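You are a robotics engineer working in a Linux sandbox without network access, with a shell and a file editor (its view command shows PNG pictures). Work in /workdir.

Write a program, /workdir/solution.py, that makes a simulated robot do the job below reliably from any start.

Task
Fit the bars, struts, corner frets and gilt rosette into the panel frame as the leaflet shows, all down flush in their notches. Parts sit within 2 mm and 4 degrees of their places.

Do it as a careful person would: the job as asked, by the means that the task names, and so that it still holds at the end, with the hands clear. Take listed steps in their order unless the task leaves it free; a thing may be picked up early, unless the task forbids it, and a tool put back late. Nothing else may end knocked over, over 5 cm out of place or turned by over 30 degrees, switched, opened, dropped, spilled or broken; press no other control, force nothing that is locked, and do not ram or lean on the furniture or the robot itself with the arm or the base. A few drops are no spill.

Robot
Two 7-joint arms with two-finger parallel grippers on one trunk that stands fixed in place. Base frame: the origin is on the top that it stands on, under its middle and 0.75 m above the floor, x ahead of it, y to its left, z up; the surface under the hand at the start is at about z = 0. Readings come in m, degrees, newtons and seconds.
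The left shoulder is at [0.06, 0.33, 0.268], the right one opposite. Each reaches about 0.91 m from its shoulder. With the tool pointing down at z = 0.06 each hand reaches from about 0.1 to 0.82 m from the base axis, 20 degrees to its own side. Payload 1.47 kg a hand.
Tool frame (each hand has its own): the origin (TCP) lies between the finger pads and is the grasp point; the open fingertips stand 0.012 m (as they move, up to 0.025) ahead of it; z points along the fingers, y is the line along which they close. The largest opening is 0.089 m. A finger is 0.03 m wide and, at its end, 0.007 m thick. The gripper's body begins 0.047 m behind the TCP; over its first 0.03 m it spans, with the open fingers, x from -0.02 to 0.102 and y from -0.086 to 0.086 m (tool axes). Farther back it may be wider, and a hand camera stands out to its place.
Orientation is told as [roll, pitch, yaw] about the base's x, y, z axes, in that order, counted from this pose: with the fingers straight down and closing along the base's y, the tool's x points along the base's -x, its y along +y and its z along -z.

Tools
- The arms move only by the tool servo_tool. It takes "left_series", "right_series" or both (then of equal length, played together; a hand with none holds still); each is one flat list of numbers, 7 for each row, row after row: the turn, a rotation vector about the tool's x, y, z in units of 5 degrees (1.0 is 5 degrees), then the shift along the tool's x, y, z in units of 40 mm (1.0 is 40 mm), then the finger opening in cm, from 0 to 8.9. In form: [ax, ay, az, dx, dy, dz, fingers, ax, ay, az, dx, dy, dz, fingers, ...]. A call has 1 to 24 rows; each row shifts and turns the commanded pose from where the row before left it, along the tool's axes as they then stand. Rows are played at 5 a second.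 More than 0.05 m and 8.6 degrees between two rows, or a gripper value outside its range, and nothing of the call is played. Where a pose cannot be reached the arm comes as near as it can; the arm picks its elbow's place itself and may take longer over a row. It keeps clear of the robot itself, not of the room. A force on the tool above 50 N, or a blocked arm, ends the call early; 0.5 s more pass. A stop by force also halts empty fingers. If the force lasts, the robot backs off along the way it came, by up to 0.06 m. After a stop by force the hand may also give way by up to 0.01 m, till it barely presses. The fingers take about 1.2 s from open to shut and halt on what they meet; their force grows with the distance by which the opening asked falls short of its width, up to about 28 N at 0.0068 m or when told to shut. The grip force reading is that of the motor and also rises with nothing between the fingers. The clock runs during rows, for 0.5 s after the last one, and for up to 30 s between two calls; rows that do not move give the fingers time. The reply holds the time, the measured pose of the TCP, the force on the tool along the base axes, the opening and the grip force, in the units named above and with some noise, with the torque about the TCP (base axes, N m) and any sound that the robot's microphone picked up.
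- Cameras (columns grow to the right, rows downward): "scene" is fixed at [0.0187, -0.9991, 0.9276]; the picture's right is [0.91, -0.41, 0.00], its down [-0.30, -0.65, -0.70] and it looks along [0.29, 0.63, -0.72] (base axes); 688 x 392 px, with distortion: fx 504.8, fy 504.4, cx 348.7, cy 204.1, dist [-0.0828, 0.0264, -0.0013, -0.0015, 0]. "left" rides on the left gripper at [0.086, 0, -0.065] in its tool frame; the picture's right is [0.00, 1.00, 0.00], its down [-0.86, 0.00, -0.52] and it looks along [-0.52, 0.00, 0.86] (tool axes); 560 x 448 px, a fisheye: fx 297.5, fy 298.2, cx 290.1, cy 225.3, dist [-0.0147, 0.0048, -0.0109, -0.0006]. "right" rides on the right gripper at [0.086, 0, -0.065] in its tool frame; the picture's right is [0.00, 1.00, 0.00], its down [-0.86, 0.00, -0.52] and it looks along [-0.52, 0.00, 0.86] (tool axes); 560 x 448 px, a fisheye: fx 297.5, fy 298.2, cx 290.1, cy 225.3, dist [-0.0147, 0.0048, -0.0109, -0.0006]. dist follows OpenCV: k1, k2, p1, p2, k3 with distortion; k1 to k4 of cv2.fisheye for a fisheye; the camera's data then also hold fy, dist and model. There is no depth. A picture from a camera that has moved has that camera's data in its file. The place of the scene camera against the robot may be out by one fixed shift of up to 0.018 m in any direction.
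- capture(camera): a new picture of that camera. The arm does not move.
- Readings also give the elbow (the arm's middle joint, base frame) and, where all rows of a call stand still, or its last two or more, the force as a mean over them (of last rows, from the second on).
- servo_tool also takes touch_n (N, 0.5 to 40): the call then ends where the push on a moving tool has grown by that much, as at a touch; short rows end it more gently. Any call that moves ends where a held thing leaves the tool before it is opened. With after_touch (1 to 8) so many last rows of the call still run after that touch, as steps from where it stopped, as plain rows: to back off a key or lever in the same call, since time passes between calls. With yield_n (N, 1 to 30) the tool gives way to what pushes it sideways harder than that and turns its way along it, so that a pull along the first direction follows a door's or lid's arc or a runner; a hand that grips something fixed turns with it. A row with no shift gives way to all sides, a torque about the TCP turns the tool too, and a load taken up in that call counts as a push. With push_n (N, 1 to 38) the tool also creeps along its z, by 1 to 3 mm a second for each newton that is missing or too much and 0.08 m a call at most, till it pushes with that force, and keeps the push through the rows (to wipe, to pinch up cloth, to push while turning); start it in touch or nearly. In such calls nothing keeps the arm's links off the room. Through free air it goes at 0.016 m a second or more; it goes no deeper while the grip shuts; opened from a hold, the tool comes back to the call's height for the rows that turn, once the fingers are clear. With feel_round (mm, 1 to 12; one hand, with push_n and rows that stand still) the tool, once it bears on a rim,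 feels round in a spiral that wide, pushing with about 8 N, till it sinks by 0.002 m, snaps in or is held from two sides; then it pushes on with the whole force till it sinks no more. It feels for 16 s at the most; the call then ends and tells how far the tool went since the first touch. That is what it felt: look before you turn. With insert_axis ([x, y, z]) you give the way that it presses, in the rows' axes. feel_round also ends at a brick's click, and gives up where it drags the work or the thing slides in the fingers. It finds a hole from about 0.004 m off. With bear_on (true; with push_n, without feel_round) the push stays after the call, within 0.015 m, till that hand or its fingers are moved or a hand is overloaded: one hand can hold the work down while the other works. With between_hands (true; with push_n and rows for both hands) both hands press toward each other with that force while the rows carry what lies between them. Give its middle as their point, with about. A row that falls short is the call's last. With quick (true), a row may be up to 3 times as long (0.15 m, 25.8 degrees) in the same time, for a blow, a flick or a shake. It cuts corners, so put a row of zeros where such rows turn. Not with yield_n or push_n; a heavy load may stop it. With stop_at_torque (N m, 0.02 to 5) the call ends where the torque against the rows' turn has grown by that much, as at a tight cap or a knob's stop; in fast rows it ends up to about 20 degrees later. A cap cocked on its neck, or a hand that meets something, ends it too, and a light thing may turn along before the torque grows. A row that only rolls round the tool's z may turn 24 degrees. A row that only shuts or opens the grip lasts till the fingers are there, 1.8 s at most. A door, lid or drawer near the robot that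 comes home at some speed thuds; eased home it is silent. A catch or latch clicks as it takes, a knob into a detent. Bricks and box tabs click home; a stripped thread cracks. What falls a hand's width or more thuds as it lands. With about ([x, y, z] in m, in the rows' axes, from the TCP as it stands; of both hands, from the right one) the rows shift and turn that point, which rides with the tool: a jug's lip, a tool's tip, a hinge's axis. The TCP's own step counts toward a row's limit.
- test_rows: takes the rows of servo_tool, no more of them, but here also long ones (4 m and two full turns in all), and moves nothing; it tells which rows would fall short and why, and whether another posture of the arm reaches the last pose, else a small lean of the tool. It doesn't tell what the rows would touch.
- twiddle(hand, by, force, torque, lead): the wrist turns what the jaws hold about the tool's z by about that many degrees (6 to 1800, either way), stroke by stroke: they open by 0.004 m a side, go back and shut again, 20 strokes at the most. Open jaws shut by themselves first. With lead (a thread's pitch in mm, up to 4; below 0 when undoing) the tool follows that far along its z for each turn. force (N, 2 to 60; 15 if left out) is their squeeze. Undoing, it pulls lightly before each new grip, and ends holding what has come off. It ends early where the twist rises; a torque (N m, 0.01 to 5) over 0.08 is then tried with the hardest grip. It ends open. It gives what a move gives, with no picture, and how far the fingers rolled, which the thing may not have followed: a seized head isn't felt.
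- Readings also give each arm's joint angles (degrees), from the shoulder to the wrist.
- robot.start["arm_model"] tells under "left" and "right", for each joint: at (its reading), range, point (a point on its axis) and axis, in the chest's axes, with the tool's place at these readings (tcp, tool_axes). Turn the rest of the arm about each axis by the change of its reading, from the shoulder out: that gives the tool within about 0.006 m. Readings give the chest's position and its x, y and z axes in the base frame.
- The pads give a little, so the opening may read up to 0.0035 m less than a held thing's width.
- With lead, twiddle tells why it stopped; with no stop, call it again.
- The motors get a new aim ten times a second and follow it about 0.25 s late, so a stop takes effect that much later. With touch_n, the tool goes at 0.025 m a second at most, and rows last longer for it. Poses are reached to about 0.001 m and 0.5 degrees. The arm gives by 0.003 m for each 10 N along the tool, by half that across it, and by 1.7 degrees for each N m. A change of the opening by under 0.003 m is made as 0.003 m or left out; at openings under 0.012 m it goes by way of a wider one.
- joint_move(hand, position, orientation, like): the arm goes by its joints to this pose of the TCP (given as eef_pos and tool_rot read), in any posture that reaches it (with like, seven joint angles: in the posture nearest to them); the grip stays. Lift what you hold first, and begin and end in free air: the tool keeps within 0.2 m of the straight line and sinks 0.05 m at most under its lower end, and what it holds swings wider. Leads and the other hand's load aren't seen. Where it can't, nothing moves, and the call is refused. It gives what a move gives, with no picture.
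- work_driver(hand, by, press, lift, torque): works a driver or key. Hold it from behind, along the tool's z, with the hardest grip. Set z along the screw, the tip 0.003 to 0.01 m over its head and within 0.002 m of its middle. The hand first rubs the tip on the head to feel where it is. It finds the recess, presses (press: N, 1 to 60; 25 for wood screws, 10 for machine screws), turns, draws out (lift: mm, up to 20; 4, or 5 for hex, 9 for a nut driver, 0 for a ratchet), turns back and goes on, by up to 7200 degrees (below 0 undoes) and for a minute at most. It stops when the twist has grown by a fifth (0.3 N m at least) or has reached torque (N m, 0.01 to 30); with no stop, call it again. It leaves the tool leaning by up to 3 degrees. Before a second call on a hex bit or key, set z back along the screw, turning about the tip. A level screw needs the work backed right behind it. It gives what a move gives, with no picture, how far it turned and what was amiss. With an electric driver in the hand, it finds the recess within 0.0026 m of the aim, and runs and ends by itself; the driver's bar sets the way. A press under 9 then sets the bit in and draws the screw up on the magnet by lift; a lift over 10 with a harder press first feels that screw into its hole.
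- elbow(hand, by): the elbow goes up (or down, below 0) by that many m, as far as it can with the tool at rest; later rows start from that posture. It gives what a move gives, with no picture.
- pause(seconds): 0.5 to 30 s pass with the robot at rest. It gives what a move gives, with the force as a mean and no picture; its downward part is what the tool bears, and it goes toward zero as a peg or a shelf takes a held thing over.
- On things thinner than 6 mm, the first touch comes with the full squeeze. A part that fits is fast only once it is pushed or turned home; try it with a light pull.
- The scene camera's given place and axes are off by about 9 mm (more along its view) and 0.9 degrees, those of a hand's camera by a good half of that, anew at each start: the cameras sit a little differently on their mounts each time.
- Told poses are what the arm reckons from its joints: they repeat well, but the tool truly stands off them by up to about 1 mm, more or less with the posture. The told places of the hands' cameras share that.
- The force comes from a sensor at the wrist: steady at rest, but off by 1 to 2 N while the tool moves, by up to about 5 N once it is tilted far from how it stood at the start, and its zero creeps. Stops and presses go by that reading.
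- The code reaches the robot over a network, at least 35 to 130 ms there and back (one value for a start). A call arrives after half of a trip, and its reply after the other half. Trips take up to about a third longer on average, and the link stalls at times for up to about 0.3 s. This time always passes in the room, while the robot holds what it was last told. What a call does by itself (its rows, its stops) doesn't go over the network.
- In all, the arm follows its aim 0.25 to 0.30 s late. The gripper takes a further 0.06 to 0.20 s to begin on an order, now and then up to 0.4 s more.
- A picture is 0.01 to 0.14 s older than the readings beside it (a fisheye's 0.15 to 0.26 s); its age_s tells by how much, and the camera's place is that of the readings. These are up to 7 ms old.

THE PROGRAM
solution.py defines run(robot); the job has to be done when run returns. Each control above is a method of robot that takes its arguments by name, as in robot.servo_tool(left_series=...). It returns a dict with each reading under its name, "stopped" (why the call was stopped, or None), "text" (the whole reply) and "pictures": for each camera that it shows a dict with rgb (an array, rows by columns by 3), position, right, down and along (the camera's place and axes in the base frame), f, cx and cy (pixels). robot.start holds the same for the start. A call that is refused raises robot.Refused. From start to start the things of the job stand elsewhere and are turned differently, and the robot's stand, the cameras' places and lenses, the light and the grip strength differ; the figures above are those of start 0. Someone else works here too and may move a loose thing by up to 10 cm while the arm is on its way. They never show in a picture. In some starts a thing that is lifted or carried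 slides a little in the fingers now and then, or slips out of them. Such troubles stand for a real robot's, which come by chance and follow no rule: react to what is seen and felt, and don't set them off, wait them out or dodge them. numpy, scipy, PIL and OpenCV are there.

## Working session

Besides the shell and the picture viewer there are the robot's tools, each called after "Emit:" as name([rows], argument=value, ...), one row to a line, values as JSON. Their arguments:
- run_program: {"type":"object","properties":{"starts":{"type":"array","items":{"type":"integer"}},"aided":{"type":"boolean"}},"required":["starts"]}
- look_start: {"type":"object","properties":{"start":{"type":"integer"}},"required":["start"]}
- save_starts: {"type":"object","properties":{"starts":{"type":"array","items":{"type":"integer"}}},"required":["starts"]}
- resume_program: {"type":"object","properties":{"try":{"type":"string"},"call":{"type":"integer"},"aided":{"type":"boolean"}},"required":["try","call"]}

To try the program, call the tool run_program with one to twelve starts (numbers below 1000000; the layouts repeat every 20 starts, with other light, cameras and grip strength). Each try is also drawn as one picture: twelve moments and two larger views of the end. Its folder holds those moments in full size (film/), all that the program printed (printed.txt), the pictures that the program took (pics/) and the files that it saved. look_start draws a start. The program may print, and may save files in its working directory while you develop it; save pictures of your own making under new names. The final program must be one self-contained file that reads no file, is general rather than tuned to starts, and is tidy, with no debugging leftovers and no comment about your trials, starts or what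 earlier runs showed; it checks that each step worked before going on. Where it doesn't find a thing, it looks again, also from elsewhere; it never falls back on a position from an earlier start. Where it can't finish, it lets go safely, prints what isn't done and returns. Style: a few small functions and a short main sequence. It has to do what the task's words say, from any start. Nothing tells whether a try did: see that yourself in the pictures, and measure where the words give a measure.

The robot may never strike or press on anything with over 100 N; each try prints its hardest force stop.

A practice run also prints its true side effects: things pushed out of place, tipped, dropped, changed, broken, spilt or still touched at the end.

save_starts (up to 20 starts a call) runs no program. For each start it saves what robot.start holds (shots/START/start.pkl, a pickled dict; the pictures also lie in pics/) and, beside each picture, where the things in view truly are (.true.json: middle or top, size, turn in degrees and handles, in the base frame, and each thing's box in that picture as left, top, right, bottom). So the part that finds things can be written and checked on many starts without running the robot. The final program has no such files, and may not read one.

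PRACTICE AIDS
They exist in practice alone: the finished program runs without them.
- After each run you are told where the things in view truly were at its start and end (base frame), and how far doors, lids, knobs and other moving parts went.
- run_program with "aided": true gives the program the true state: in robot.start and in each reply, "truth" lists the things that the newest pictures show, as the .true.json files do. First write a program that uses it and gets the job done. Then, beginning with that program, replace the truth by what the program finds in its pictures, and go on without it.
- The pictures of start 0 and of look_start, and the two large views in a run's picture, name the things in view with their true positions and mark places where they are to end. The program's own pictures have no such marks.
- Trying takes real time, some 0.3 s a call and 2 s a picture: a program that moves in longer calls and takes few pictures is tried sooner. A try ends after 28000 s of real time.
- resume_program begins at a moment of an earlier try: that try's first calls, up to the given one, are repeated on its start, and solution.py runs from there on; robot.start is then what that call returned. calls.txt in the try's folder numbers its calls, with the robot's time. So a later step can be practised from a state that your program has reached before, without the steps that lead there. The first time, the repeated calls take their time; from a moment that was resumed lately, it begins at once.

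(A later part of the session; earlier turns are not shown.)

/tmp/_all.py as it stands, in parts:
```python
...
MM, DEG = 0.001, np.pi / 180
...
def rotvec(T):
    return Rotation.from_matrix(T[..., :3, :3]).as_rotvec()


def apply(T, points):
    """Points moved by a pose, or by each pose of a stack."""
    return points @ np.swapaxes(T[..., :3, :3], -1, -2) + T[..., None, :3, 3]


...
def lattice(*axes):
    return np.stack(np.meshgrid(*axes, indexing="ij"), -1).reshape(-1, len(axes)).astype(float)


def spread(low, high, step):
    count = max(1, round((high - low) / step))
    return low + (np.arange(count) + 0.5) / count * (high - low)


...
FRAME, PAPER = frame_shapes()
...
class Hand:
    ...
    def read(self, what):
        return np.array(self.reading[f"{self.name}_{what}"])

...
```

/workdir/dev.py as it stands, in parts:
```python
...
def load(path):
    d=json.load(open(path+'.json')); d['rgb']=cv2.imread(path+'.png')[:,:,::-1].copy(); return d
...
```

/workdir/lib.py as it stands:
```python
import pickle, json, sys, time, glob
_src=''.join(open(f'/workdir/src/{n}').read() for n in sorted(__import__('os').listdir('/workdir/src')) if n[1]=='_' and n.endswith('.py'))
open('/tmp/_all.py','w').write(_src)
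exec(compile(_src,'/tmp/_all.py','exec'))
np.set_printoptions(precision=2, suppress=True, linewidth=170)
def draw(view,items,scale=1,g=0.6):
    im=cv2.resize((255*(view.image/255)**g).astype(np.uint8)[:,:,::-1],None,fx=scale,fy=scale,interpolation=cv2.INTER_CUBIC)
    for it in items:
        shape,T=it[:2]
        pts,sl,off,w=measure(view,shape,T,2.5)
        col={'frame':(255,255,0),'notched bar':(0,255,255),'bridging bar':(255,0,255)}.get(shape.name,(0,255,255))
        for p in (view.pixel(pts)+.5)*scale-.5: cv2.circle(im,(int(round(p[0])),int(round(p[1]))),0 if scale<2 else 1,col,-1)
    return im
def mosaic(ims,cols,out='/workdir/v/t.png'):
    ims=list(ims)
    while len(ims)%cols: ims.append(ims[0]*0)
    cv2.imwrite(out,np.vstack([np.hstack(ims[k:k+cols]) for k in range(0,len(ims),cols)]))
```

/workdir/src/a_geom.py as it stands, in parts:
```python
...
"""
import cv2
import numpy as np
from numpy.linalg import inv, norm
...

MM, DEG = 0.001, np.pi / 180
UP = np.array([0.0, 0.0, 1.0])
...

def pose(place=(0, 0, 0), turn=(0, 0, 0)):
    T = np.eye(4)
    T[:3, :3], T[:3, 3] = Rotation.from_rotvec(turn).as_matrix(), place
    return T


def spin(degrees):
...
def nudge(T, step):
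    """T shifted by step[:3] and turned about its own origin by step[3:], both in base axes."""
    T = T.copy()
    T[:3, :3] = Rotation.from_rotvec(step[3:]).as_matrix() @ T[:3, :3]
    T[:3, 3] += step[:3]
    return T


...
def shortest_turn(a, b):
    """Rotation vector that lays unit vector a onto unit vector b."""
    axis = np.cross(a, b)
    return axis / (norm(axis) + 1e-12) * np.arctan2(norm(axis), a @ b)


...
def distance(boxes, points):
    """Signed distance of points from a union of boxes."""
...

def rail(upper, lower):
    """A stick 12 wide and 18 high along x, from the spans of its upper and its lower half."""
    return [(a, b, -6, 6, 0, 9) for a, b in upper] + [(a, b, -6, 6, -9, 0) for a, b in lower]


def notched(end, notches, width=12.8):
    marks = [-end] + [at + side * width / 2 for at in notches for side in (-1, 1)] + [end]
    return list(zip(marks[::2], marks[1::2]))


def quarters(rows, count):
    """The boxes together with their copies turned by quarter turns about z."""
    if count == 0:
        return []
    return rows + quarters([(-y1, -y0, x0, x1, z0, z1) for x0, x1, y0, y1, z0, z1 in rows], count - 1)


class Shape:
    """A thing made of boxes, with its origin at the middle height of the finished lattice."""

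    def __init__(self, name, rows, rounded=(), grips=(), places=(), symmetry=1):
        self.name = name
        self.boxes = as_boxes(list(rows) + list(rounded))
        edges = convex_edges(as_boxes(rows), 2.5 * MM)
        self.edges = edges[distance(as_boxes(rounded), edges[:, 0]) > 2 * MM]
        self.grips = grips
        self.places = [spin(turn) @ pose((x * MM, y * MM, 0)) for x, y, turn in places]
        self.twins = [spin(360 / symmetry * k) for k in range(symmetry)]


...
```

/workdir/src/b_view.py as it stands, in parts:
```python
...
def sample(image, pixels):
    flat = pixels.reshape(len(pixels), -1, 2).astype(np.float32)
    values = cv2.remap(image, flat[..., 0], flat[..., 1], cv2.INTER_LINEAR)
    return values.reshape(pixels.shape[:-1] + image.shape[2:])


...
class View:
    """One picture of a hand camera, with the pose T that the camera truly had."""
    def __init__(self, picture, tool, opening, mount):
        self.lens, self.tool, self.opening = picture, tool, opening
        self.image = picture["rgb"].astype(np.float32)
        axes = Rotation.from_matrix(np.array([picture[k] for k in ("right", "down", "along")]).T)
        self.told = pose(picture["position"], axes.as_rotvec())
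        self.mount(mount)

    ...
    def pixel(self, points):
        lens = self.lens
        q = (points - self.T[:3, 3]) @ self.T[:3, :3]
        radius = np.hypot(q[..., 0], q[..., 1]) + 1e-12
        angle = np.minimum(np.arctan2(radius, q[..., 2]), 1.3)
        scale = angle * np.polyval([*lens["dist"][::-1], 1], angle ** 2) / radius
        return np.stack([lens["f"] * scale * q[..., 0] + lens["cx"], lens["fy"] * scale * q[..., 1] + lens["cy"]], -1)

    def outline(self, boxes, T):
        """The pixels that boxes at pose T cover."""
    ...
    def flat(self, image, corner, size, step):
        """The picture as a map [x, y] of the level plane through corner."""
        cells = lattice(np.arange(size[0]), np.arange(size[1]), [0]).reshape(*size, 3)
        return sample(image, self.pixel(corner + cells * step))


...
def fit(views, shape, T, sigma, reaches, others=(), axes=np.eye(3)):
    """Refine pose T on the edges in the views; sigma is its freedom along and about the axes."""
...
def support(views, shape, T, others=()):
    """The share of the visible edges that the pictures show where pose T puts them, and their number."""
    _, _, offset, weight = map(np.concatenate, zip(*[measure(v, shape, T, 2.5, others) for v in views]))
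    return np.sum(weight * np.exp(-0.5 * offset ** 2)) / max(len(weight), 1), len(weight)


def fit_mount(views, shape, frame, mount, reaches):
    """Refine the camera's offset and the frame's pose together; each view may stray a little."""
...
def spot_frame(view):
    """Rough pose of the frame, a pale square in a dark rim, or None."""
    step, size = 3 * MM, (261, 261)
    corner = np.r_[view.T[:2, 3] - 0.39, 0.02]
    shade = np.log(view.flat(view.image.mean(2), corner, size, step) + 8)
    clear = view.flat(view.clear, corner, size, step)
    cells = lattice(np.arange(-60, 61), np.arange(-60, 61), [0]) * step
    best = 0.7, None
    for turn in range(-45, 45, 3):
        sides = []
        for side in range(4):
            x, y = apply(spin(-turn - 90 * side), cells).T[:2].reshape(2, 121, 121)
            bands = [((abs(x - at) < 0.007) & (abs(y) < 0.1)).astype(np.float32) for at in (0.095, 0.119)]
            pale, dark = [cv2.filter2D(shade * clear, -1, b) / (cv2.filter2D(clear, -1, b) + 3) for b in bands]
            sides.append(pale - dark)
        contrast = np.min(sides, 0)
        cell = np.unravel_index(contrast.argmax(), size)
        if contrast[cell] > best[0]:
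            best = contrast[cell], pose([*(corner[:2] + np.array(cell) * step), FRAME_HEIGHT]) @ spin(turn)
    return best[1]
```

```bash
cd /workdir; python3 - <<'E'
s=open('src/b_view.py').read()
s=s.replace('self.image = picture["rgb"].astype(np.float32)','self.image = 16 * np.sqrt(picture["rgb"].astype(np.float32) + 3)')
s=s.replace('shade = np.log(view.flat(view.image.mean(2), corner, size, step) + 8)','shade = 2 * np.log(view.flat(view.image.mean(2), corner, size, step) + 1)').replace('best = 0.7, None','best = 0.55, None')
open('src/b_view.py','w').write(s)
E
cat > t8.py <<'E'
from lib import *
for s in (0,2,3,7,8,12,14,18,19):
    D=pickle.load(open(f'runs/005_start{s}/survey.pkl','rb'))
    for h in D:
        mount=np.zeros(6)
        views=[View(*c,mount) for c in D[h]['cal']]
        frame=spot_frame(views[0])
        for k in range(2,8): frame,mount=fit_mount(views[:k],PAPER,frame,mount,(20,12,6))
        frame,mount=fit_mount(views,FRAME,frame,mount,(4,3,2,1.5))
        cells=apply(frame,lattice(spread(-.08,.08,.01),spread(-.08,.08,.01),[-.009]))
        paper=np.array([np.median(sample(v.image,v.pixel(cells)),0) for v in views[1:4]])
        print(s,h,mount[:3]*1e3,frame[:2,3]*1e3,round(rotvec(frame)[2]/DEG,2),round(min(support([v],FRAME,frame)[0] for v in views),2),((paper/16)**2-3).round().ravel())
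        D[h]['mount']=mount; D[h]['frame']=frame; D[h]['paper']=paper.mean(0)
    pickle.dump(D,open(f'runs/005_start{s}/survey2.pkl','wb'))
E
python3 t8.py
cat > t9.py <<'E'
from lib import *
ims=[]
for s in (0,2,3,8,12,14,18,19,7):
    D=pickle.load(open(f'runs/005_start{s}/survey2.pkl','rb'))['right']
    v=View(*D['views'][2],D['mount'])
    L=2*np.log(cv2.GaussianBlur(v.image,(0,0),0.8)/D['paper'])
    red=(L[...,0]-L[...,1])-0.0*(L[...,1]-L[...,2])
    ims.append(cv2.applyColorMap(np.clip((red+.2)*255,0,255).astype(np.uint8),cv2.COLORMAP_JET))
mosaic(ims,3)
E
python3 t9.py
```

```text
0 left [3.3  1.13 2.24] [338.6  -76.22] 0.12 0.74 [126. 124.  99. 125. 123.  99. 123. 122.  98.]
0 right [-0.72 -0.7   1.28] [337.52 -75.48] 0.39 0.62 [168. 181. 159. 167. 181. 157. 147. 160. 137.]
2 left [ 2.05 -6.28 -0.09] [386.38 -25.2 ] 0.01 0.65 [141. 134. 109. 140. 135. 111. 133. 128. 104.]
2 right [-4.07 -2.01  4.02] [387.83 -26.21] 0.13 0.68 [166. 154. 122. 162. 150. 119. 147. 136. 106.]
3 left [ 7.2   4.75 -5.31] [ 337.78 -125.1 ] -0.08 0.6 [112. 107.  88. 112. 108.  88. 115. 110.  90.]
3 right [-2.34  1.27  4.99] [ 338.3  -124.33] 0.49 0.63 [126. 116.  96. 134. 126. 104. 130. 121. 101.]
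7 left [-5.13 -2.96 11.9 ] [388.32 -76.4 ] 0.12 0.71 [111. 112.  91. 107. 108.  87. 108. 108.  87.]
7 right [ 0.55  0.41 -5.99] [388.1  -75.94] 0.31 0.68 [127. 125.  97. 111. 111.  85. 142. 139. 107.]
8 left [-1.02 -0.31 -3.26] [337.23 -76.14] 0.01 0.67 [138. 141. 120. 152. 155. 132. 153. 156. 133.]
8 right [3.44 2.34 0.  ] [337.4  -77.02] 0.25 0.59 [142. 136. 114. 146. 141. 119. 122. 117. 100.]
12 left [4.26 8.33 3.81] [338.13  24.26] -0.03 0.66 [165. 158. 131. 160. 154. 129. 177. 170. 142.]
12 right [ 0.3   4.27 -3.2 ] [337.48  23.13] -0.0 0.68 [162. 154. 126. 166. 158. 130. 168. 160. 131.]
14 left [ 3.23 -4.06 11.09] [387.14 -25.02] 0.56 0.73 [184. 177. 157. 197. 192. 170. 198. 192. 171.]
14 right [-1.96 -0.34 -9.39] [387.8  -26.55] 0.04 0.72 [172. 164. 144. 181. 172. 151. 177. 169. 148.]
18 left [-0.99 -0.01  8.08] [338.21  24.06] 0.09 0.68 [159. 150. 128. 160. 152. 130. 169. 162. 139.]
18 right [ 0.62  1.05 -3.84] [338.28  24.06] 0.19 0.71 [162. 154. 130. 182. 173. 147. 163. 155. 130.]
19 left [ 1.88  2.07 -2.53] [387.71 -26.94] 0.18 0.65 [104. 103.  84. 106. 105.  87. 113. 111.  91.]
19 right [-1.71  3.58  2.31] [388.58 -26.38] 0.25 0.67 [ 98.  91.  73. 102.  94.  75. 101.  94.  75.]
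```

View /workdir/v/t.png

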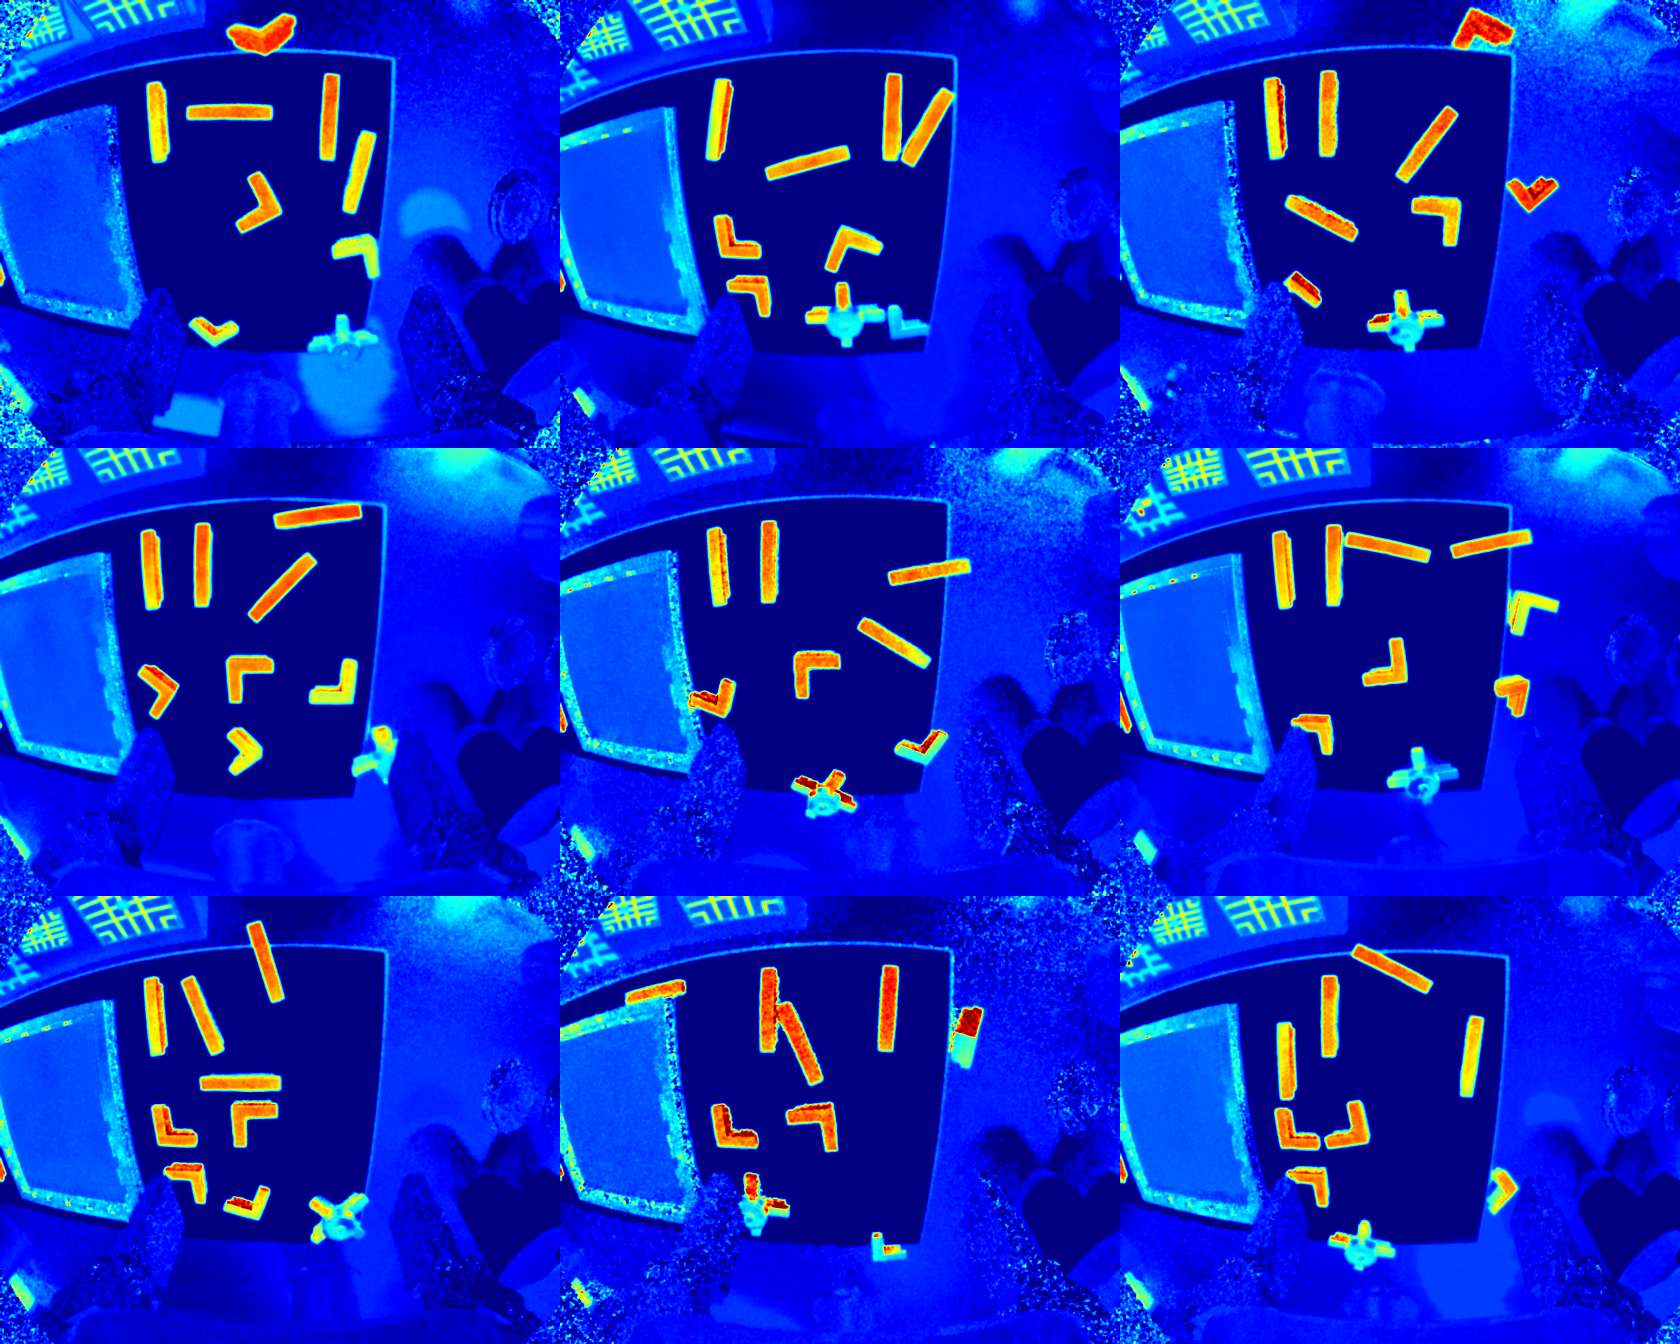

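```bash
cd /workdir; python3 - <<'E'
s=open('src/a_geom.py').read()
s=s.replace('''def rail(upper, lower):''','''def skin(boxes, step):
    """Samples of the surface of a union of boxes, and their outward normals times their areas."""
    points, normals = [], []
    for (low, high), a, sign in itertools.product(boxes, range(3), (-1, 1)):
        face = lattice(*[[(low, high)[sign > 0][k]] if k == a else spread(low[k], high[k], step) for k in range(3)])
        outward, area = sign * np.eye(3)[a], np.prod(np.delete(high - low, a)) / len(face)
        face = face[distance(boxes, face + 1e-5 * outward) > 0]
        points, normals = points + list(face), normals + [outward * area] * len(face)
    return np.array(points), np.array(normals)


def rail(upper, lower):''')
s=s.replace('import cv2\n','import itertools\n\nimport cv2\n')
s=s.replace('''        self.grips = grips
''','''        self.skin, self.normals = skin(self.boxes, 7 * MM)
        self.grips = grips
''')
s+='''
STICK_LIES = [(90, 0, 0), (180, 0, 0), (270, 0, 0)]
NOTCHED = Shape("notched bar", rail(notched(114.8, (-42, 0, 42)), [(-109.5, 109.5)]),
                places=[(0, 42, 90), (0, 42, 270)], symmetry=2)
BRIDGING = Shape("bridging bar", rail(notched(114.8, [0]), notched(109.5, (-42, 42))),
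                 places=[(0, 42, 0), (0, 42, 180)], symmetry=2)
STRUT = Shape("strut", rail([(-35.8, 35.8)], [(-30.5, 30.5)]),
              places=[(79, 0, turn) for turn in (0, 90, 180, 270)], symmetry=2)
FRET = Shape("corner fret", rail([(-6, 35.8)], [(-6, 30.5)]) + [(-6, 6, 6, 35.8, 0, 9), (-6, 6, 6, 30.5, -9, 0)],
             places=[(79, 79, turn) for turn in (0, 90, 180, 270)])
ROSETTE = Shape("rosette", quarters(rail([(6, 41)], [(6, 35.5)]), 4) + rail([(-6, 6)], [(-6, 6)]),
                rounded=quarters([(10, 17, -10, 10, 9, 20)], 4) + [(-10, 10, -10, 10, 9, 22)],
                places=[(0, 0, 0)], symmetry=4)
ORDER = [NOTCHED, BRIDGING, STRUT, FRET, ROSETTE]
'''
open('src/a_geom.py','w').write(s)
E
cat > t10.py <<'E'
from lib import *
def truth(s):
    seen={}
    for c in ('scene','left','right'):
        for x in json.load(open(f'/workdir/shots/{s}/pics/000_{c}.true.json'))['things']:
            if x.get('centre'): seen[(x['name'],tuple(x['centre']))]=x
    return list(seen.values())
if __name__=='__main__':
    for x in truth(8): print(x)
    for sh in ORDER: print(sh.name,len(sh.skin),len(sh.edges))
E
python3 t10.py
```

```text
{'name': 'notched bar', 'centre': [0.348, 0.109, 0.021], 'size': [0.23, 0.012, 0.018], 'yaw': 0.0, 'tilt': 0, 'foot_top_z': [0.012, 0.03], 'box': [585, 132, 615, 211]}
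{'name': 'notched bar', 'centre': [0.348, 0.209, 0.021], 'size': [0.23, 0.012, 0.018], 'yaw': 1.0, 'tilt': 0, 'foot_top_z': [0.012, 0.03], 'box': [609, 189, 615, 211]}
{'name': 'bridging bar', 'centre': [0.338, 0.159, 0.021], 'size': [0.23, 0.012, 0.018], 'yaw': -1.0, 'tilt': 0, 'foot_top_z': [0.012, 0.03], 'box': [601, 168, 615, 207]}
{'name': 'bridging bar', 'centre': [0.358, 0.259, 0.021], 'size': [0.23, 0.012, 0.018], 'yaw': 0.0, 'tilt': 0, 'foot_top_z': [0.012, 0.03]}
{'name': 'short strut', 'centre': [0.443, -0.256, 0.021], 'size': [0.072, 0.012, 0.018], 'yaw': 2.0, 'tilt': 0, 'foot_top_z': [0.012, 0.03], 'box': [460, 154, 489, 212]}
{'name': 'short strut', 'centre': [0.443, -0.306, 0.021], 'size': [0.072, 0.012, 0.018], 'yaw': -2.0, 'tilt': 0, 'foot_top_z': [0.012, 0.03], 'box': [427, 151, 459, 211]}
{'name': 'short strut', 'centre': [0.422, -0.374, 0.021], 'size': [0.072, 0.012, 0.018], 'yaw': 136.0, 'tilt': 0, 'foot_top_z': [0.012, 0.03], 'box': [365, 133, 426, 190]}
{'name': 'short strut', 'centre': [0.484, -0.403, 0.021], 'size': [0.072, 0.012, 0.018], 'yaw': -80.0, 'tilt': 0, 'foot_top_z': [0.012, 0.03], 'box': [334, 198, 394, 221]}
{'name': 'corner fret', 'centre': [0.324, -0.243, 0.021], 'size': [0.042, 0.042, 0.018], 'yaw': 51.0, 'tilt': 0, 'foot_top_z': [0.012, 0.03], 'box': [470, 61, 518, 123]}
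{'name': 'corner fret', 'centre': [0.338, -0.346, 0.021], 'size': [0.042, 0.042, 0.018], 'yaw': 180.0, 'tilt': 0, 'foot_top_z': [0.012, 0.03], 'box': [402, 67, 455, 115]}
{'name': 'corner fret', 'centre': [0.338, -0.421, 0.021], 'size': [0.042, 0.042, 0.018], 'yaw': 0.0, 'tilt': 0, 'foot_top_z': [0.012, 0.03], 'box': [336, 61, 388, 106]}
{'name': 'corner fret', 'centre': [0.257, -0.326, 0.021], 'size': [0.042, 0.042, 0.018], 'yaw': 41.0, 'tilt': 0, 'foot_top_z': [0.012, 0.03], 'box': [411, -11, 474, 56]}
{'name': 'gilt rosette', 'centre': [0.246, -0.489, 0.023], 'size': [0.082, 0.082, 0.031], 'yaw': 107.0, 'tilt': 13, 'foot_top_z': [-0.004, 0.049], 'box': [249, -41, 341, 33]}
{'name': 'paper cup', 'centre': [0.24, -0.62, 0.075], 'size': [0.089, 0.087, 0.15], 'yaw': -105.0, 'tilt': 0, 'foot_top_z': [0.0, 0.15], 'box': [6, -97, 229, 88]}
{'name': 'sip flap', 'centre': [0.338, -0.638, 0.018], 'handles': [[0.325, -0.634, 0.018]], 'moves': 'turns', 'axis': [0.26, 0.97, 0.0], 'pivot': [0.351, -0.641, 0.018], 'now': 0.0, 'shut_open': [0.0, 184.0], 'box': [143, 74, 164, 105]}
{'name': 'lattice panel leaflet', 'centre': [0.623, -0.087, 0.133], 'size': [0.42, 0.193, 0.265], 'yaw': -89.0, 'tilt': 0, 'foot_top_z': [0.0, 0.265], 'box': [384, 228, 616, 469]}
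notched bar 258 468
bridging bar 268 476
strut 88 160
corner fret 88 162
rosette 229 264
```

```bash
cd /workdir; python3 - <<'E'
s=open('src/a_geom.py').read()
s=s.replace('''def pose(place=(0, 0, 0), turn=(0, 0, 0)):
    T = np.eye(4)
    T[:3, :3], T[:3, 3] = Rotation.from_rotvec(turn).as_matrix(), place
    return T
''','''def pose(place=(0, 0, 0), turn=(0, 0, 0)):
    """The pose at a place with a rotation vector; a stack of either gives a stack of poses."""
    T = np.zeros(np.broadcast_shapes(np.shape(place), np.shape(turn))[:-1] + (4, 4))
    T[..., :3, :3], T[..., :3, 3], T[..., 3, 3] = Rotation.from_rotvec(turn).as_matrix(), place, 1
    return T
''')
s=s.replace("STICK_LIES = [(90, 0, 0), (180, 0, 0), (270, 0, 0)]\n","")
open('src/a_geom.py','w').write(s)
E
cat > src/c_find.py <<'E'


# ---------------------------------------------------------------- finding parts

Part = namedtuple("Part", "shape T")
RANDOM = np.random.default_rng(0)


def paper_colour(view, frame):
    cells = lattice(spread(-0.08, 0.08, 0.01), spread(-0.08, 0.08, 0.01), [-0.009])
    return np.median(sample(view.image, view.pixel(apply(frame, cells))), 0)


def woodiness(view, paper, known):
    """Per pixel: 1 for red wood or gold, -1 for anything else, 0 where unsure or already explained."""
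    red, green, blue = 2 * np.log(cv2.GaussianBlur(view.image, (0, 0), 0.8) / paper).transpose(2, 0, 1)
    wood = np.clip(np.maximum(red - green - 0.22, np.minimum(green - blue - 0.4, red - green + 0.1)) / 0.15, -1, 1)
    for part in known:
        taken = cv2.dilate(view.outline(part.shape.boxes, part.T).astype(np.uint8), np.ones((3, 3)))
        wood[taken > 0] = np.minimum(wood[taken > 0], 0)
    return (wood * view.clear).astype(np.float32)


def cover(views, maps, shape, poses):
    """For each pose, the maps summed over the area that the shape would show."""
    points, total = apply(poses, shape.skin), 0
    for view, wood in zip(views, maps):
        rays = apply(inv(poses), view.T[None, :3, 3])[:, 0] - shape.skin.mean(0)
        facing = np.maximum(rays / norm(rays, axis=1, keepdims=True) @ shape.normals.T, 0)
        total = total + (facing * sample(wood, view.pixel(points))).sum(1)
    return total


def ground(frame, points):
    """Height of the table, board or paper under points."""
    x, y = np.abs(apply(inv(frame), points))[..., :2].T
    return np.where((x < 0.11) & (y < 0.11), 0.016, np.where((x < 0.165) & (y < 0.39), 0.012, 0)).T


def climb(views, maps, shape, spot, frame, flat):
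    """Poses of the shape through a spot that cover the most wood, by random climbing; the best first."""
    count, middle = 400 if flat else 900, shape.skin.mean(0)
    turns = UP * RANDOM.uniform(-np.pi, np.pi, (count, 1)) if flat else Rotation.random(count, RANDOM).as_rotvec()
    poses = pose(spot, turns) @ pose(-shape.skin[RANDOM.integers(len(shape.skin), size=count)])
    if flat:
        poses[:, 2, 3] = ground(frame, apply(poses, middle[None])[:, 0]) + 9 * MM
    spans = shape.skin.var(0)
    freedom = np.r_[1, 1, 1, 0.6 / np.sqrt(spans.sum() - spans)] * ([1, 1, 0, 0, 0, 1] if flat else 1)
    scores = cover(views, maps, shape, poses)
    for size in np.geomspace(5 * MM, 0.7 * MM, 14 if flat else 30):
        best = np.argsort(-scores)[:max(int(count * size / (20 * MM)), 30)]
        poses, scores = poses[best], scores[best]
        steps = RANDOM.normal(size=(len(poses), 6)) * freedom * size
        trials = poses @ pose(middle + steps[:, :3], steps[:, 3:]) @ pose(-middle)
        gains = cover(views, maps, shape, trials) - scores
        poses[gains > 0], scores = trials[gains > 0], scores + np.maximum(gains, 0)
    return poses[np.argsort(-scores)]


def distinct(shape, poses, count):
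    """The first few poses that differ clearly from each other."""
    kept = []
    for T in poses:
        if all(distance(shape.boxes, apply(inv(other) @ T, shape.skin)).max() > 4 * MM for other in kept):
            kept.append(T)
    return kept[:count]


def levelled(T):
    """The pose with its nearest axis turned exactly upright."""
    axis = T[:3, np.abs(T[2, :3]).argmax()]
    return nudge(T, np.r_[0, 0, 0, shortest_turn(axis * np.sign(axis[2]), UP)])


def refined(views, part, others, frame):
    """The part fitted to its edges; where it lies all but flat on the ground, it is taken to do so."""
    shape, T = part
    others = [o for o in others if norm(o.T[:3, 3] - T[:3, 3]) < 0.25]
    T = fit(views, shape, T, [2 * MM] * 3 + [4 * DEG] * 3, (5, 3.5, 2.5, 2), others)
    flat = levelled(T)
    points = apply(flat, shape.skin)
    flat[2, 3] -= (points[:, 2] - ground(frame, points)).min()
    if norm(points - apply(T, shape.skin), axis=1).max() < 1.5 * MM and abs(flat[2, 3] - T[2, 3]) < 2 * MM:
        T = fit(views, shape, flat, [2 * MM, 2 * MM, 0.1 * MM, 1e-4, 1e-4, 4 * DEG], (2.5, 2), others)
    return Part(shape, T), support(views, shape, T, others)[0]


def identify(views, maps, spot, shapes, known, frame):
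    """The part that best explains the wood at a spot, or None."""
    shown = [v.clear for v in views]
    best = 0, None
    for flat in (True, False):
        guesses = [Part(shape, T) for shape in shapes
                   for T in distinct(shape, climb(views, maps, shape, spot, frame, flat), 3)]
        areas = [cover(views, maps, shape, T[None])[0] for shape, T in guesses]
        for guess, area in zip(guesses, areas):
            if area < 0.8 * max(areas):
                continue
            for over in guess.shape.overturns[:1 if flat else None]:
                part, edges = refined(views, Part(guess.shape, guess.T @ over), known, frame)
                wood, whole = [cover(views, m, part.shape, part.T[None])[0] for m in (maps, shown)]
                merit = wood * (edges - 0.25) * (1.15 if part.T[2, 2] > 0.7 else 1)
                if DEBUG: print('   ', flat, part.shape.name, part.T[:3, 3] * 1e3, part.T[2, :3], round(area * 1e6), round(wood * 1e6), round(wood / whole, 2), round(edges, 2), round(merit * 1e6))
                if wood > 0.5 * whole and edges > 0.4 and merit > best[0]:
                    best = merit, part, edges
        if best[1] and best[2] > 0.6:
            break
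    return best[1]


def find_parts(views, paper, frame, shapes, known, middle, reach):
    """The parts of these shapes that the views show within reach of middle, apart from the known ones."""
    cells = lattice(*[spread(m - reach, m + reach, 5 * MM) for m in middle[:2]], [0.01, 0.02, 0.03, 0.04])
    pixels = [v.pixel(cells[None]) for v in views]
    seen = sum(sample(v.clear, p)[0] for v, p in zip(views, pixels))
    found, open_cells = [], seen > 1.5
    for _ in range(25):
        maps = [woodiness(v, paper, known + found) for v in views]
        votes = sum(sample(cv2.GaussianBlur(m, (0, 0), 2), p)[0] for m, p in zip(maps, pixels)) / (seen + 0.5)
        cell = (votes * open_cells).argmax()
        if votes[cell] < 0.45 or not open_cells[cell]:
            break
        if DEBUG: print('spot', cells[cell] * 1e3, votes[cell], seen[cell])
        part = identify(views, maps, cells[cell], shapes, known + found, frame)
        found += [part] if part else []
        open_cells &= norm((cells - cells[cell])[:, :2], axis=1) > (0.005 if part else 0.025)
    return found
E
python3 - <<'E'
s=open('/workdir/src/a_geom.py').read()
s=s.replace('import itertools\n','import itertools\nfrom collections import namedtuple\n')
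s=s.replace("grips=(), places=(), symmetry=1):","grips=(), places=(), symmetry=1, overturns=()):")
s=s.replace("        self.twins =","        self.overturns = [pose(turn=np.array(turn) * DEG) for turn in [(0, 0, 0), *overturns]]\n        self.twins =")
s=s.replace('NOTCHED = Shape(','ROLLS = [(90, 0, 0), (180, 0, 0), (270, 0, 0)]\nNOTCHED = Shape(')
s=s.replace('symmetry=2)','symmetry=2, overturns=ROLLS)')
s=s.replace("places=[(79, 79, turn) for turn in (0, 90, 180, 270)])","places=[(79, 79, turn) for turn in (0, 90, 180, 270)], overturns=[(127.28, 127.28, 0)])")
s=s.replace("MM, DEG =","DEBUG = False\nMM, DEG =")
open('/workdir/src/a_geom.py','w').write(s)
s=open('/workdir/src/b_view.py').read()
s=s.replace('''    flat = pixels.reshape(len(pixels), -1, 2).astype(np.float32)
    values = cv2.remap(image, flat[..., 0], flat[..., 1], cv2.INTER_LINEAR)
    return values.reshape(pixels.shape[:-1] + image.shape[2:])
''','''    """The image's values at an array of pixels; zero outside it."""
    count = pixels.size // 2
    rows = np.resize(pixels.astype(np.float32), (count // 1000 + 1, 1000, 2))
    values = cv2.remap(image, rows, None, cv2.INTER_LINEAR).reshape(-1, *image.shape[2:])
    return values[:count].reshape(pixels.shape[:-1] + image.shape[2:])
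''')
open('/workdir/src/b_view.py','w').write(s)
E
cat > t11.py <<'E'
import lib
from lib import *
from t10 import truth
cv2.setNumThreads(1)
NAMES={'notched bar':'notched bar','bridging bar':'bridging bar','short strut':'strut','corner fret':'corner fret','gilt rosette':'rosette'}
CEN={'corner fret':(.015,.015,0),'rosette':(0,0,.0067)}
def centre(p): return apply(p.T,np.array([CEN.get(p.shape.name,(0,0,0))]))[0]
def report(found,tr):
    tr=list(tr)
    for p in found:
        c=centre(p); k=min(tr,key=lambda x:norm(np.array(x['centre'])-c)) if tr else None
        d=(c-k['centre'])*1e3 if k else np.ones(3)*99
        tilt=np.degrees(np.arccos(np.clip(p.T[2,2],-1,1)))
        ok=norm(d)<3.5 and NAMES[k['name']]==p.shape.name and abs(tilt-k['tilt'])<3
        if norm(d)<15: tr.remove(k)
        if not ok or tilt>0.5 or lib.DEBUG: print('  ','ok ' if ok else 'BAD',p.shape.name,c*1e3,d,round(tilt,1),k and (k['name'],k['tilt']))
    for k in tr: print('   MISSED',k['name'],k['centre'],k['tilt'])
if __name__=='__main__':
  lib.DEBUG=len(sys.argv)>4
  for s in map(int,sys.argv[1].split(',')):
    DD=pickle.load(open(f'runs/005_start{s}/survey2.pkl','rb'))
    for h in sys.argv[2].split(','):
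        D=DD[h]; side=1 if h=='left' else -1; frame=D['frame']
        views=[View(*D['views'][int(k)],D['mount']) for k in sys.argv[3]]
        t=time.time()
        found=find_parts(views,D['paper'],frame,ORDER,[Part(FRAME,frame)][:0],frame[:3,3]+[0,side*.28,0],0.26)
        print(s,h,len(found),round(time.time()-t,1))
        report(found,[x for x in truth(s) if x['name'] in NAMES and (x['centre'][1]-frame[1,3])*side>0])
        if lib.DEBUG: mosaic([draw(v,found) for v in views],2)
E
python3 t11.py 7 right 1345 d
```

```text
spot [ 395.6  -248.44   20.  ] 0.9220502 3.0
    True corner fret [ 371.41 -251.55   21.  ] [-0. -0.  1.] 3737 3726 0.89 0.67 1786
spot [ 325.6  -478.44   20.  ] 0.8888882 4.0
    True corner fret [ 312.06 -491.16   11.51] [0.2  0.21 0.96] 3767 4495 0.93 0.69 2276
    True corner fret [ 311.01 -491.79   11.52] [0.15 0.2  0.97] 3586 4242 0.88 0.63 1873
    True corner fret [ 313.78 -491.42   10.72] [0.08 0.04 1.  ] 3022 3604 0.81 0.44 767
spot [ 380.6  -328.44   20.  ] 0.8888549 4.0
    True corner fret [ 379.03 -331.03   21.  ] [-0.  0.  1.] 3916 3735 0.87 0.67 1793
spot [ 325.6  -273.44   10.  ] 0.8887558 4.0
    True corner fret [ 331.83 -281.17   20.99] [ 0. -0.  1.] 4213 3903 0.82 0.71 2059
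spot [ 525.6  -358.44   40.  ] 0.8886715 4.0
    True strut [ 532.13 -359.95   21.  ] [-0. -0.  1.] 4553 4436 0.9 0.6 1781
    True strut [ 536.44 -351.79   21.  ] [0. 0. 1.] 3709 3380 0.69 0.46 828
    False notched bar [ 562.97 -356.68  -45.76] [0.93 0.28 0.23] 4607 4921 0.88 0.33 375
    False notched bar [ 563.71 -358.33  -45.55] [ 0.93  0.22 -0.29] 4607 4709 0.78 0.32 352
    False notched bar [ 563.39 -356.24  -45.99] [ 0.93 -0.27 -0.24] 4607 4678 0.86 0.3 235
    False notched bar [ 563.3  -359.23  -45.67] [ 0.93 -0.22  0.29] 4607 4483 0.74 0.33 372
    False notched bar [ 539.06 -365.07   -0.46] [-0.93 -0.07 -0.35] 4423 3832 0.63 0.34 337
    False notched bar [ 537.72 -362.05   -0.91] [-0.93 -0.34  0.13] 4423 3853 0.78 0.35 381
    False notched bar [ 539.83 -363.89   -0.55] [-0.94  0.08  0.35] 4423 3842 0.63 0.34 364
    False notched bar [ 537.85 -361.8    -1.12] [-0.93  0.34 -0.13] 4423 3737 0.78 0.33 315
    False notched bar [ 562.44 -362.16  -52.21] [-0.92 -0.26  0.28] 4411 4183 0.87 0.32 301
    False notched bar [ 563.95 -363.25  -51.48] [-0.93  0.26  0.25] 4411 3933 0.7 0.32 285
    False notched bar [ 562.61 -361.74  -52.04] [-0.92  0.26 -0.28] 4411 4150 0.87 0.3 192
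    False notched bar [ 563.98 -363.28  -51.49] [-0.93 -0.26 -0.25] 4411 4120 0.73 0.32 277
    False bridging bar [ 548.96 -359.51  -10.98] [ 0.93  0.29 -0.22] 4444 3969 0.63 0.32 269
    False bridging bar [ 548.65 -359.67  -11.07] [ 0.93 -0.16 -0.32] 4444 3967 0.61 0.32 258
    False bridging bar [ 549.06 -359.49  -10.77] [ 0.93 -0.28  0.23] 4444 3823 0.6 0.31 217
    False bridging bar [ 548.45 -360.55  -11.63] [0.93 0.16 0.32] 4444 3818 0.58 0.3 173
    False bridging bar [ 564.23 -357.91  -52.04] [-0.93 -0.36 -0.04] 4436 4851 0.87 0.31 275
    False bridging bar [ 567.44 -356.08  -50.98] [-0.93 -0.07  0.36] 4436 3979 0.66 0.29 144
    False bridging bar [ 564.25 -357.61  -51.84] [-0.93  0.36  0.03] 4436 4842 0.89 0.31 290
    False bridging bar [ 567.53 -355.89  -50.92] [-0.93  0.05 -0.36] 4436 3889 0.66 0.3 194
    False bridging bar [ 548.69 -357.13  -14.84] [ 0.94  0.33 -0.11] 4002 3889 0.61 0.33 316
    False bridging bar [ 548.65 -358.13  -14.22] [ 0.94 -0.01 -0.35] 4002 3901 0.6 0.38 493
    False bridging bar [ 547.91 -358.77  -15.23] [ 0.93 -0.32  0.15] 4002 3595 0.55 0.32 246
    False bridging bar [ 548.54 -358.23  -14.3 ] [0.94 0.04 0.35] 4002 3823 0.58 0.35 379
    False strut [ 529.52 -359.94   27.19] [-0.33 -0.06 -0.94] 4516 4175 0.84 0.5 1027
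    False strut [ 529.86 -359.52   27.  ] [-0.36 -0.92  0.19] 4516 4117 0.77 0.34 377
    False strut [ 529.72 -359.19   27.62] [-0.33  0.05  0.94] 4516 3923 0.82 0.55 1362
    False strut [ 529.35 -361.06   26.52] [-0.36  0.91 -0.21] 4516 3972 0.76 0.34 348
    False strut [ 530.81 -358.31   27.33] [ 0.01 -0.65 -0.76] 4487 4516 0.91 0.4 683
    False strut [ 531.08 -358.82   25.39] [ 0.04 -0.88  0.48] 4487 4381 0.86 0.44 815
    False strut [ 531.04 -357.88   27.57] [-0.01  0.65  0.76] 4487 3818 0.79 0.37 535
    False strut [ 531.24 -358.54   25.77] [ 0.03  0.87 -0.5 ] 4487 4003 0.77 0.38 528
    False strut [ 525.99 -358.4    35.26] [-0.05 -0.93 -0.36] 4284 3602 0.75 0.34 339
    False strut [ 528.25 -361.76   36.08] [-0.03 -0.39  0.92] 4284 2935 0.82 0.45 685
    False strut [ 526.36 -357.63   35.58] [-0.06  0.93  0.37] 4284 3728 0.78 0.35 359
    False strut [ 528.88 -360.18   35.91] [-0.05  0.35 -0.93] 4284 3491 0.92 0.5 882
    False rosette [ 536.11 -359.49   12.61] [-0.44  0.82  0.36] 4917 5100 0.51 0.37 587
    False rosette [ 535.3  -357.16   18.56] [ 0.81 -0.48 -0.34] 4858 4812 0.49 0.34 441
    False rosette [ 540.53 -357.49    5.38] [-0.7   0.62  0.36] 4735 4660 0.49 0.39 642
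spot [ 430.6  -258.44   20.  ] 0.88830835 4.0
    True strut [ 453.46 -260.68   20.99] [ 0. -0.  1.] 4649 4805 0.96 0.72 2602
    True strut [ 453.5  -260.68   20.99] [-0.  0.  1.] 3846 4808 0.96 0.72 2603
    True strut [ 461.23 -261.04   20.99] [ 0. -0.  1.] 3779 3867 0.78 0.54 1294
spot [ 440.6  -428.44   20.  ] 0.8880812 4.0
    True strut [ 456.93 -429.39   20.99] [-0. -0.  1.] 4110 3900 0.92 0.69 1979
    True strut [ 456.73 -429.38   21.  ] [-0. -0.  1.] 3656 3879 0.91 0.69 1962
    True strut [ 463.51 -429.9    20.99] [-0. -0.  1.] 3304 3230 0.76 0.59 1252
spot [ 480.6  -303.44   20.  ] 0.8871978 4.0
    True strut [ 491.56 -305.39   20.99] [-0. -0.  1.] 4344 4274 0.9 0.68 2128
    True strut [ 491.58 -305.39   20.99] [-0. -0.  1.] 3697 4274 0.9 0.68 2126
spot [ 235.6  -293.44   20.  ] 0.88643336 4.0
    True rosette [ 225.89 -317.38   11.07] [0.04 0.01 1.  ] 8025 7757 0.67 0.53 2472
    True rosette [ 232.25 -320.21   20.99] [0. 0. 1.] 7994 7590 0.65 0.66 3613
    True rosette [ 225.73 -317.48   10.88] [-0.04 -0.01  1.  ] 7437 7752 0.67 0.52 2442
7 right 9 6.8
   ok  corner fret [ 386.66 -266.31   21.  ] [-1.34 -0.31 -0.  ] 0.0 ('corner fret', 0)
   BAD corner fret [ 313.19 -470.9    17.68] [-0.81 -0.9  -2.32] 16.9 ('corner fret', 24)
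   ok  corner fret [ 391.15 -313.62   21.  ] [-0.85  0.38 -0.  ] 0.0 ('corner fret', 0)
   ok  corner fret [ 316.61 -266.39   20.99] [-1.39 -0.39 -0.01] 0.0 ('corner fret', 0)
   ok  strut [ 532.13 -359.95   21.  ] [-0.87  1.05 -0.  ] 0.0 ('short strut', 0)
   ok  strut [ 453.5  -260.68   20.99] [-1.5   0.32 -0.01] 0.0 ('short strut', 0)
   ok  strut [ 456.93 -429.39   20.99] [-0.07  0.61 -0.01] 0.0 ('short strut', 0)
   ok  strut [ 491.56 -305.39   20.99] [-1.44  0.61 -0.01] 0.0 ('short strut', 0)
   ok  rosette [ 232.25 -320.21   27.69] [-0.75 -1.21 -0.31] 0.0 ('gilt rosette', 0)
```

```bash
cd /workdir; python3 - <<'E'
s=open('/workdir/src/c_find.py').read()
s=s.replace('''    T = fit(views, shape, T, [2 * MM] * 3 + [4 * DEG] * 3, (5, 3.5, 2.5, 2), others)
''','''    for reaches in ((5, 4, 3), (3, 2.5, 2)):
        T = fit(views, shape, T, [2 * MM] * 3 + [6 * DEG] * 3, reaches, others)
''')
s=s.replace('''    return total

''','''    return total * (points[..., 2].min(1) > -4 * MM)

''',1)
s=s.replace("if best[1] and best[2] > 0.6:","if best[1] and best[2] > 0.55 and best[1].T[2, 2] > 0.999:")
open('/workdir/src/c_find.py','w').write(s)
E
(python3 t11.py 0,2,3,7,8 left,right 1345 > /tmp/a.txt &  python3 t11.py 12,14,18,19 left,right 1345 > /tmp/b.txt; wait; cat /tmp/a.txt /tmp/b.txt)
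```

```text
0 left 4 8.3
   BAD bridging bar [384.75 227.83  21.  ] [-0.25 -0.17 -0.  ] 0.0 ('notched bar', 0)
   BAD notched bar [338.47 158.83  21.  ] [ 0.47 -0.17 -0.  ] 0.0 ('bridging bar', 0)
   BAD bridging bar [348.46 108.9   20.99] [ 0.46 -0.1  -0.01] 0.0 ('notched bar', 0)
0 right 9 13.2
   BAD corner fret [ 513.28 -362.84   19.65] [ -9.72 -14.84  10.65] 50.8 ('corner fret', 40)
   BAD corner fret [ 224.31 -291.22   21.45] [-0.69 -0.22  0.45] 4.5 ('corner fret', 0)
   BAD corner fret [ 311.52 -437.99   20.79] [-0.48  0.01 -0.21] 3.4 ('corner fret', 0)
   MISSED corner fret [0.523, -0.348, 0.009] 40
2 left 4 4.8
   BAD notched bar [406.02 309.45  21.02] [-1.98  0.45  0.02] 0.0 ('bridging bar', 0)
2 right 9 7.6
   ok  corner fret [ 386.82 -216.46   21.56] [-1.18 -0.46  0.56] 2.8 ('corner fret', 0)
   BAD corner fret [ 368.75 -324.31   21.04] [-0.25  0.69  0.04] 3.3 ('corner fret', 0)
3 left 4 9.9
3 right 9 12.1
   ok  corner fret [ 512.65 -481.91   14.8 ] [ 0.65  3.09 -1.2 ] 18.7 ('corner fret', 21)
   BAD corner fret [ 385.49 -537.37   13.95] [ 1.49  1.63 -3.05] 23.5 ('corner fret', 24)
   ok  corner fret [ 257.36 -303.96   20.42] [-0.64  1.04 -0.58] 2.9 ('corner fret', 0)
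   BAD strut [ 349.32 -342.66   21.47] [-1.68  2.34  0.47] 10.6 ('short strut', 0)
7 left 4 8.1
7 right 9 6.1
   ok  corner fret [ 313.81 -470.05   19.78] [-0.19 -0.05 -0.22] 22.6 ('corner fret', 24)
8 left 4 8.4
   BAD notched bar [336.85 158.9   20.97] [-1.15 -0.1  -0.03] 0.0 ('bridging bar', 0)
   BAD bridging bar [347.02 208.73  20.95] [-0.98 -0.27 -0.05] 0.0 ('notched bar', 0)
8 right 9 8.0
   ok  rosette [ 246.14 -489.37   23.17] [ 0.14 -0.37  0.17] 12.1 ('gilt rosette', 13)
   BAD strut [ 440.51 -256.56   24.09] [-2.49 -0.56  3.09] 3.1 ('short strut', 0)
   ok  strut [ 441.06 -305.91   23.3 ] [-1.94  0.09  2.3 ] 1.9 ('short strut', 0)
   BAD corner fret [ 337.56 -421.27   22.02] [-0.44 -0.27  1.02] 4.9 ('corner fret', 0)
12 left 4 14.5
   BAD bridging bar [348.18 377.51  21.  ] [-13.82  -0.49   0.  ] 0.0 ('bridging bar', 0)
   BAD bridging bar [347.54 209.4   21.02] [-0.46  0.4   0.02] 0.0 ('notched bar', 0)
12 right 9 9.9
   ok  corner fret [152.68 -96.2   14.77] [-0.32 -2.2   1.77] 25.0 ('corner fret', 25)
14 left 4 6.7
14 right 10 11.6
   ok  corner fret [ 361.03 -424.17   17.66] [ 0.03 -1.17 -0.34] 27.7 ('corner fret', 29)
   BAD corner fret [633.59 -94.11  25.08] [99. 99. 99.] 123.3 None
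18 left 5 10.5
   BAD notched bar [306.85 436.87   8.99] [-0.15 -0.13 -0.01] 0.0 ('bridging bar', 0)
   BAD bridging bar [589.94 -49.5   64.48] [99. 99. 99.] 17.6 None
18 right 9 6.0
   BAD strut [ 439.11 -200.59   21.18] [-0.89  2.41  0.18] 14.1 ('short strut', 0)
19 left 4 8.2
19 right 8 12.6
   BAD corner fret [ 383.99 -291.08   21.58] [-0.01 -0.08  0.58] 7.4 ('corner fret', 0)
   BAD strut [ 525.9  -134.26   16.99] [ 1.9   2.74 -4.01] 11.5 ('short strut', 0)
   MISSED corner fret [0.472, -0.435, 0.008] 64
```

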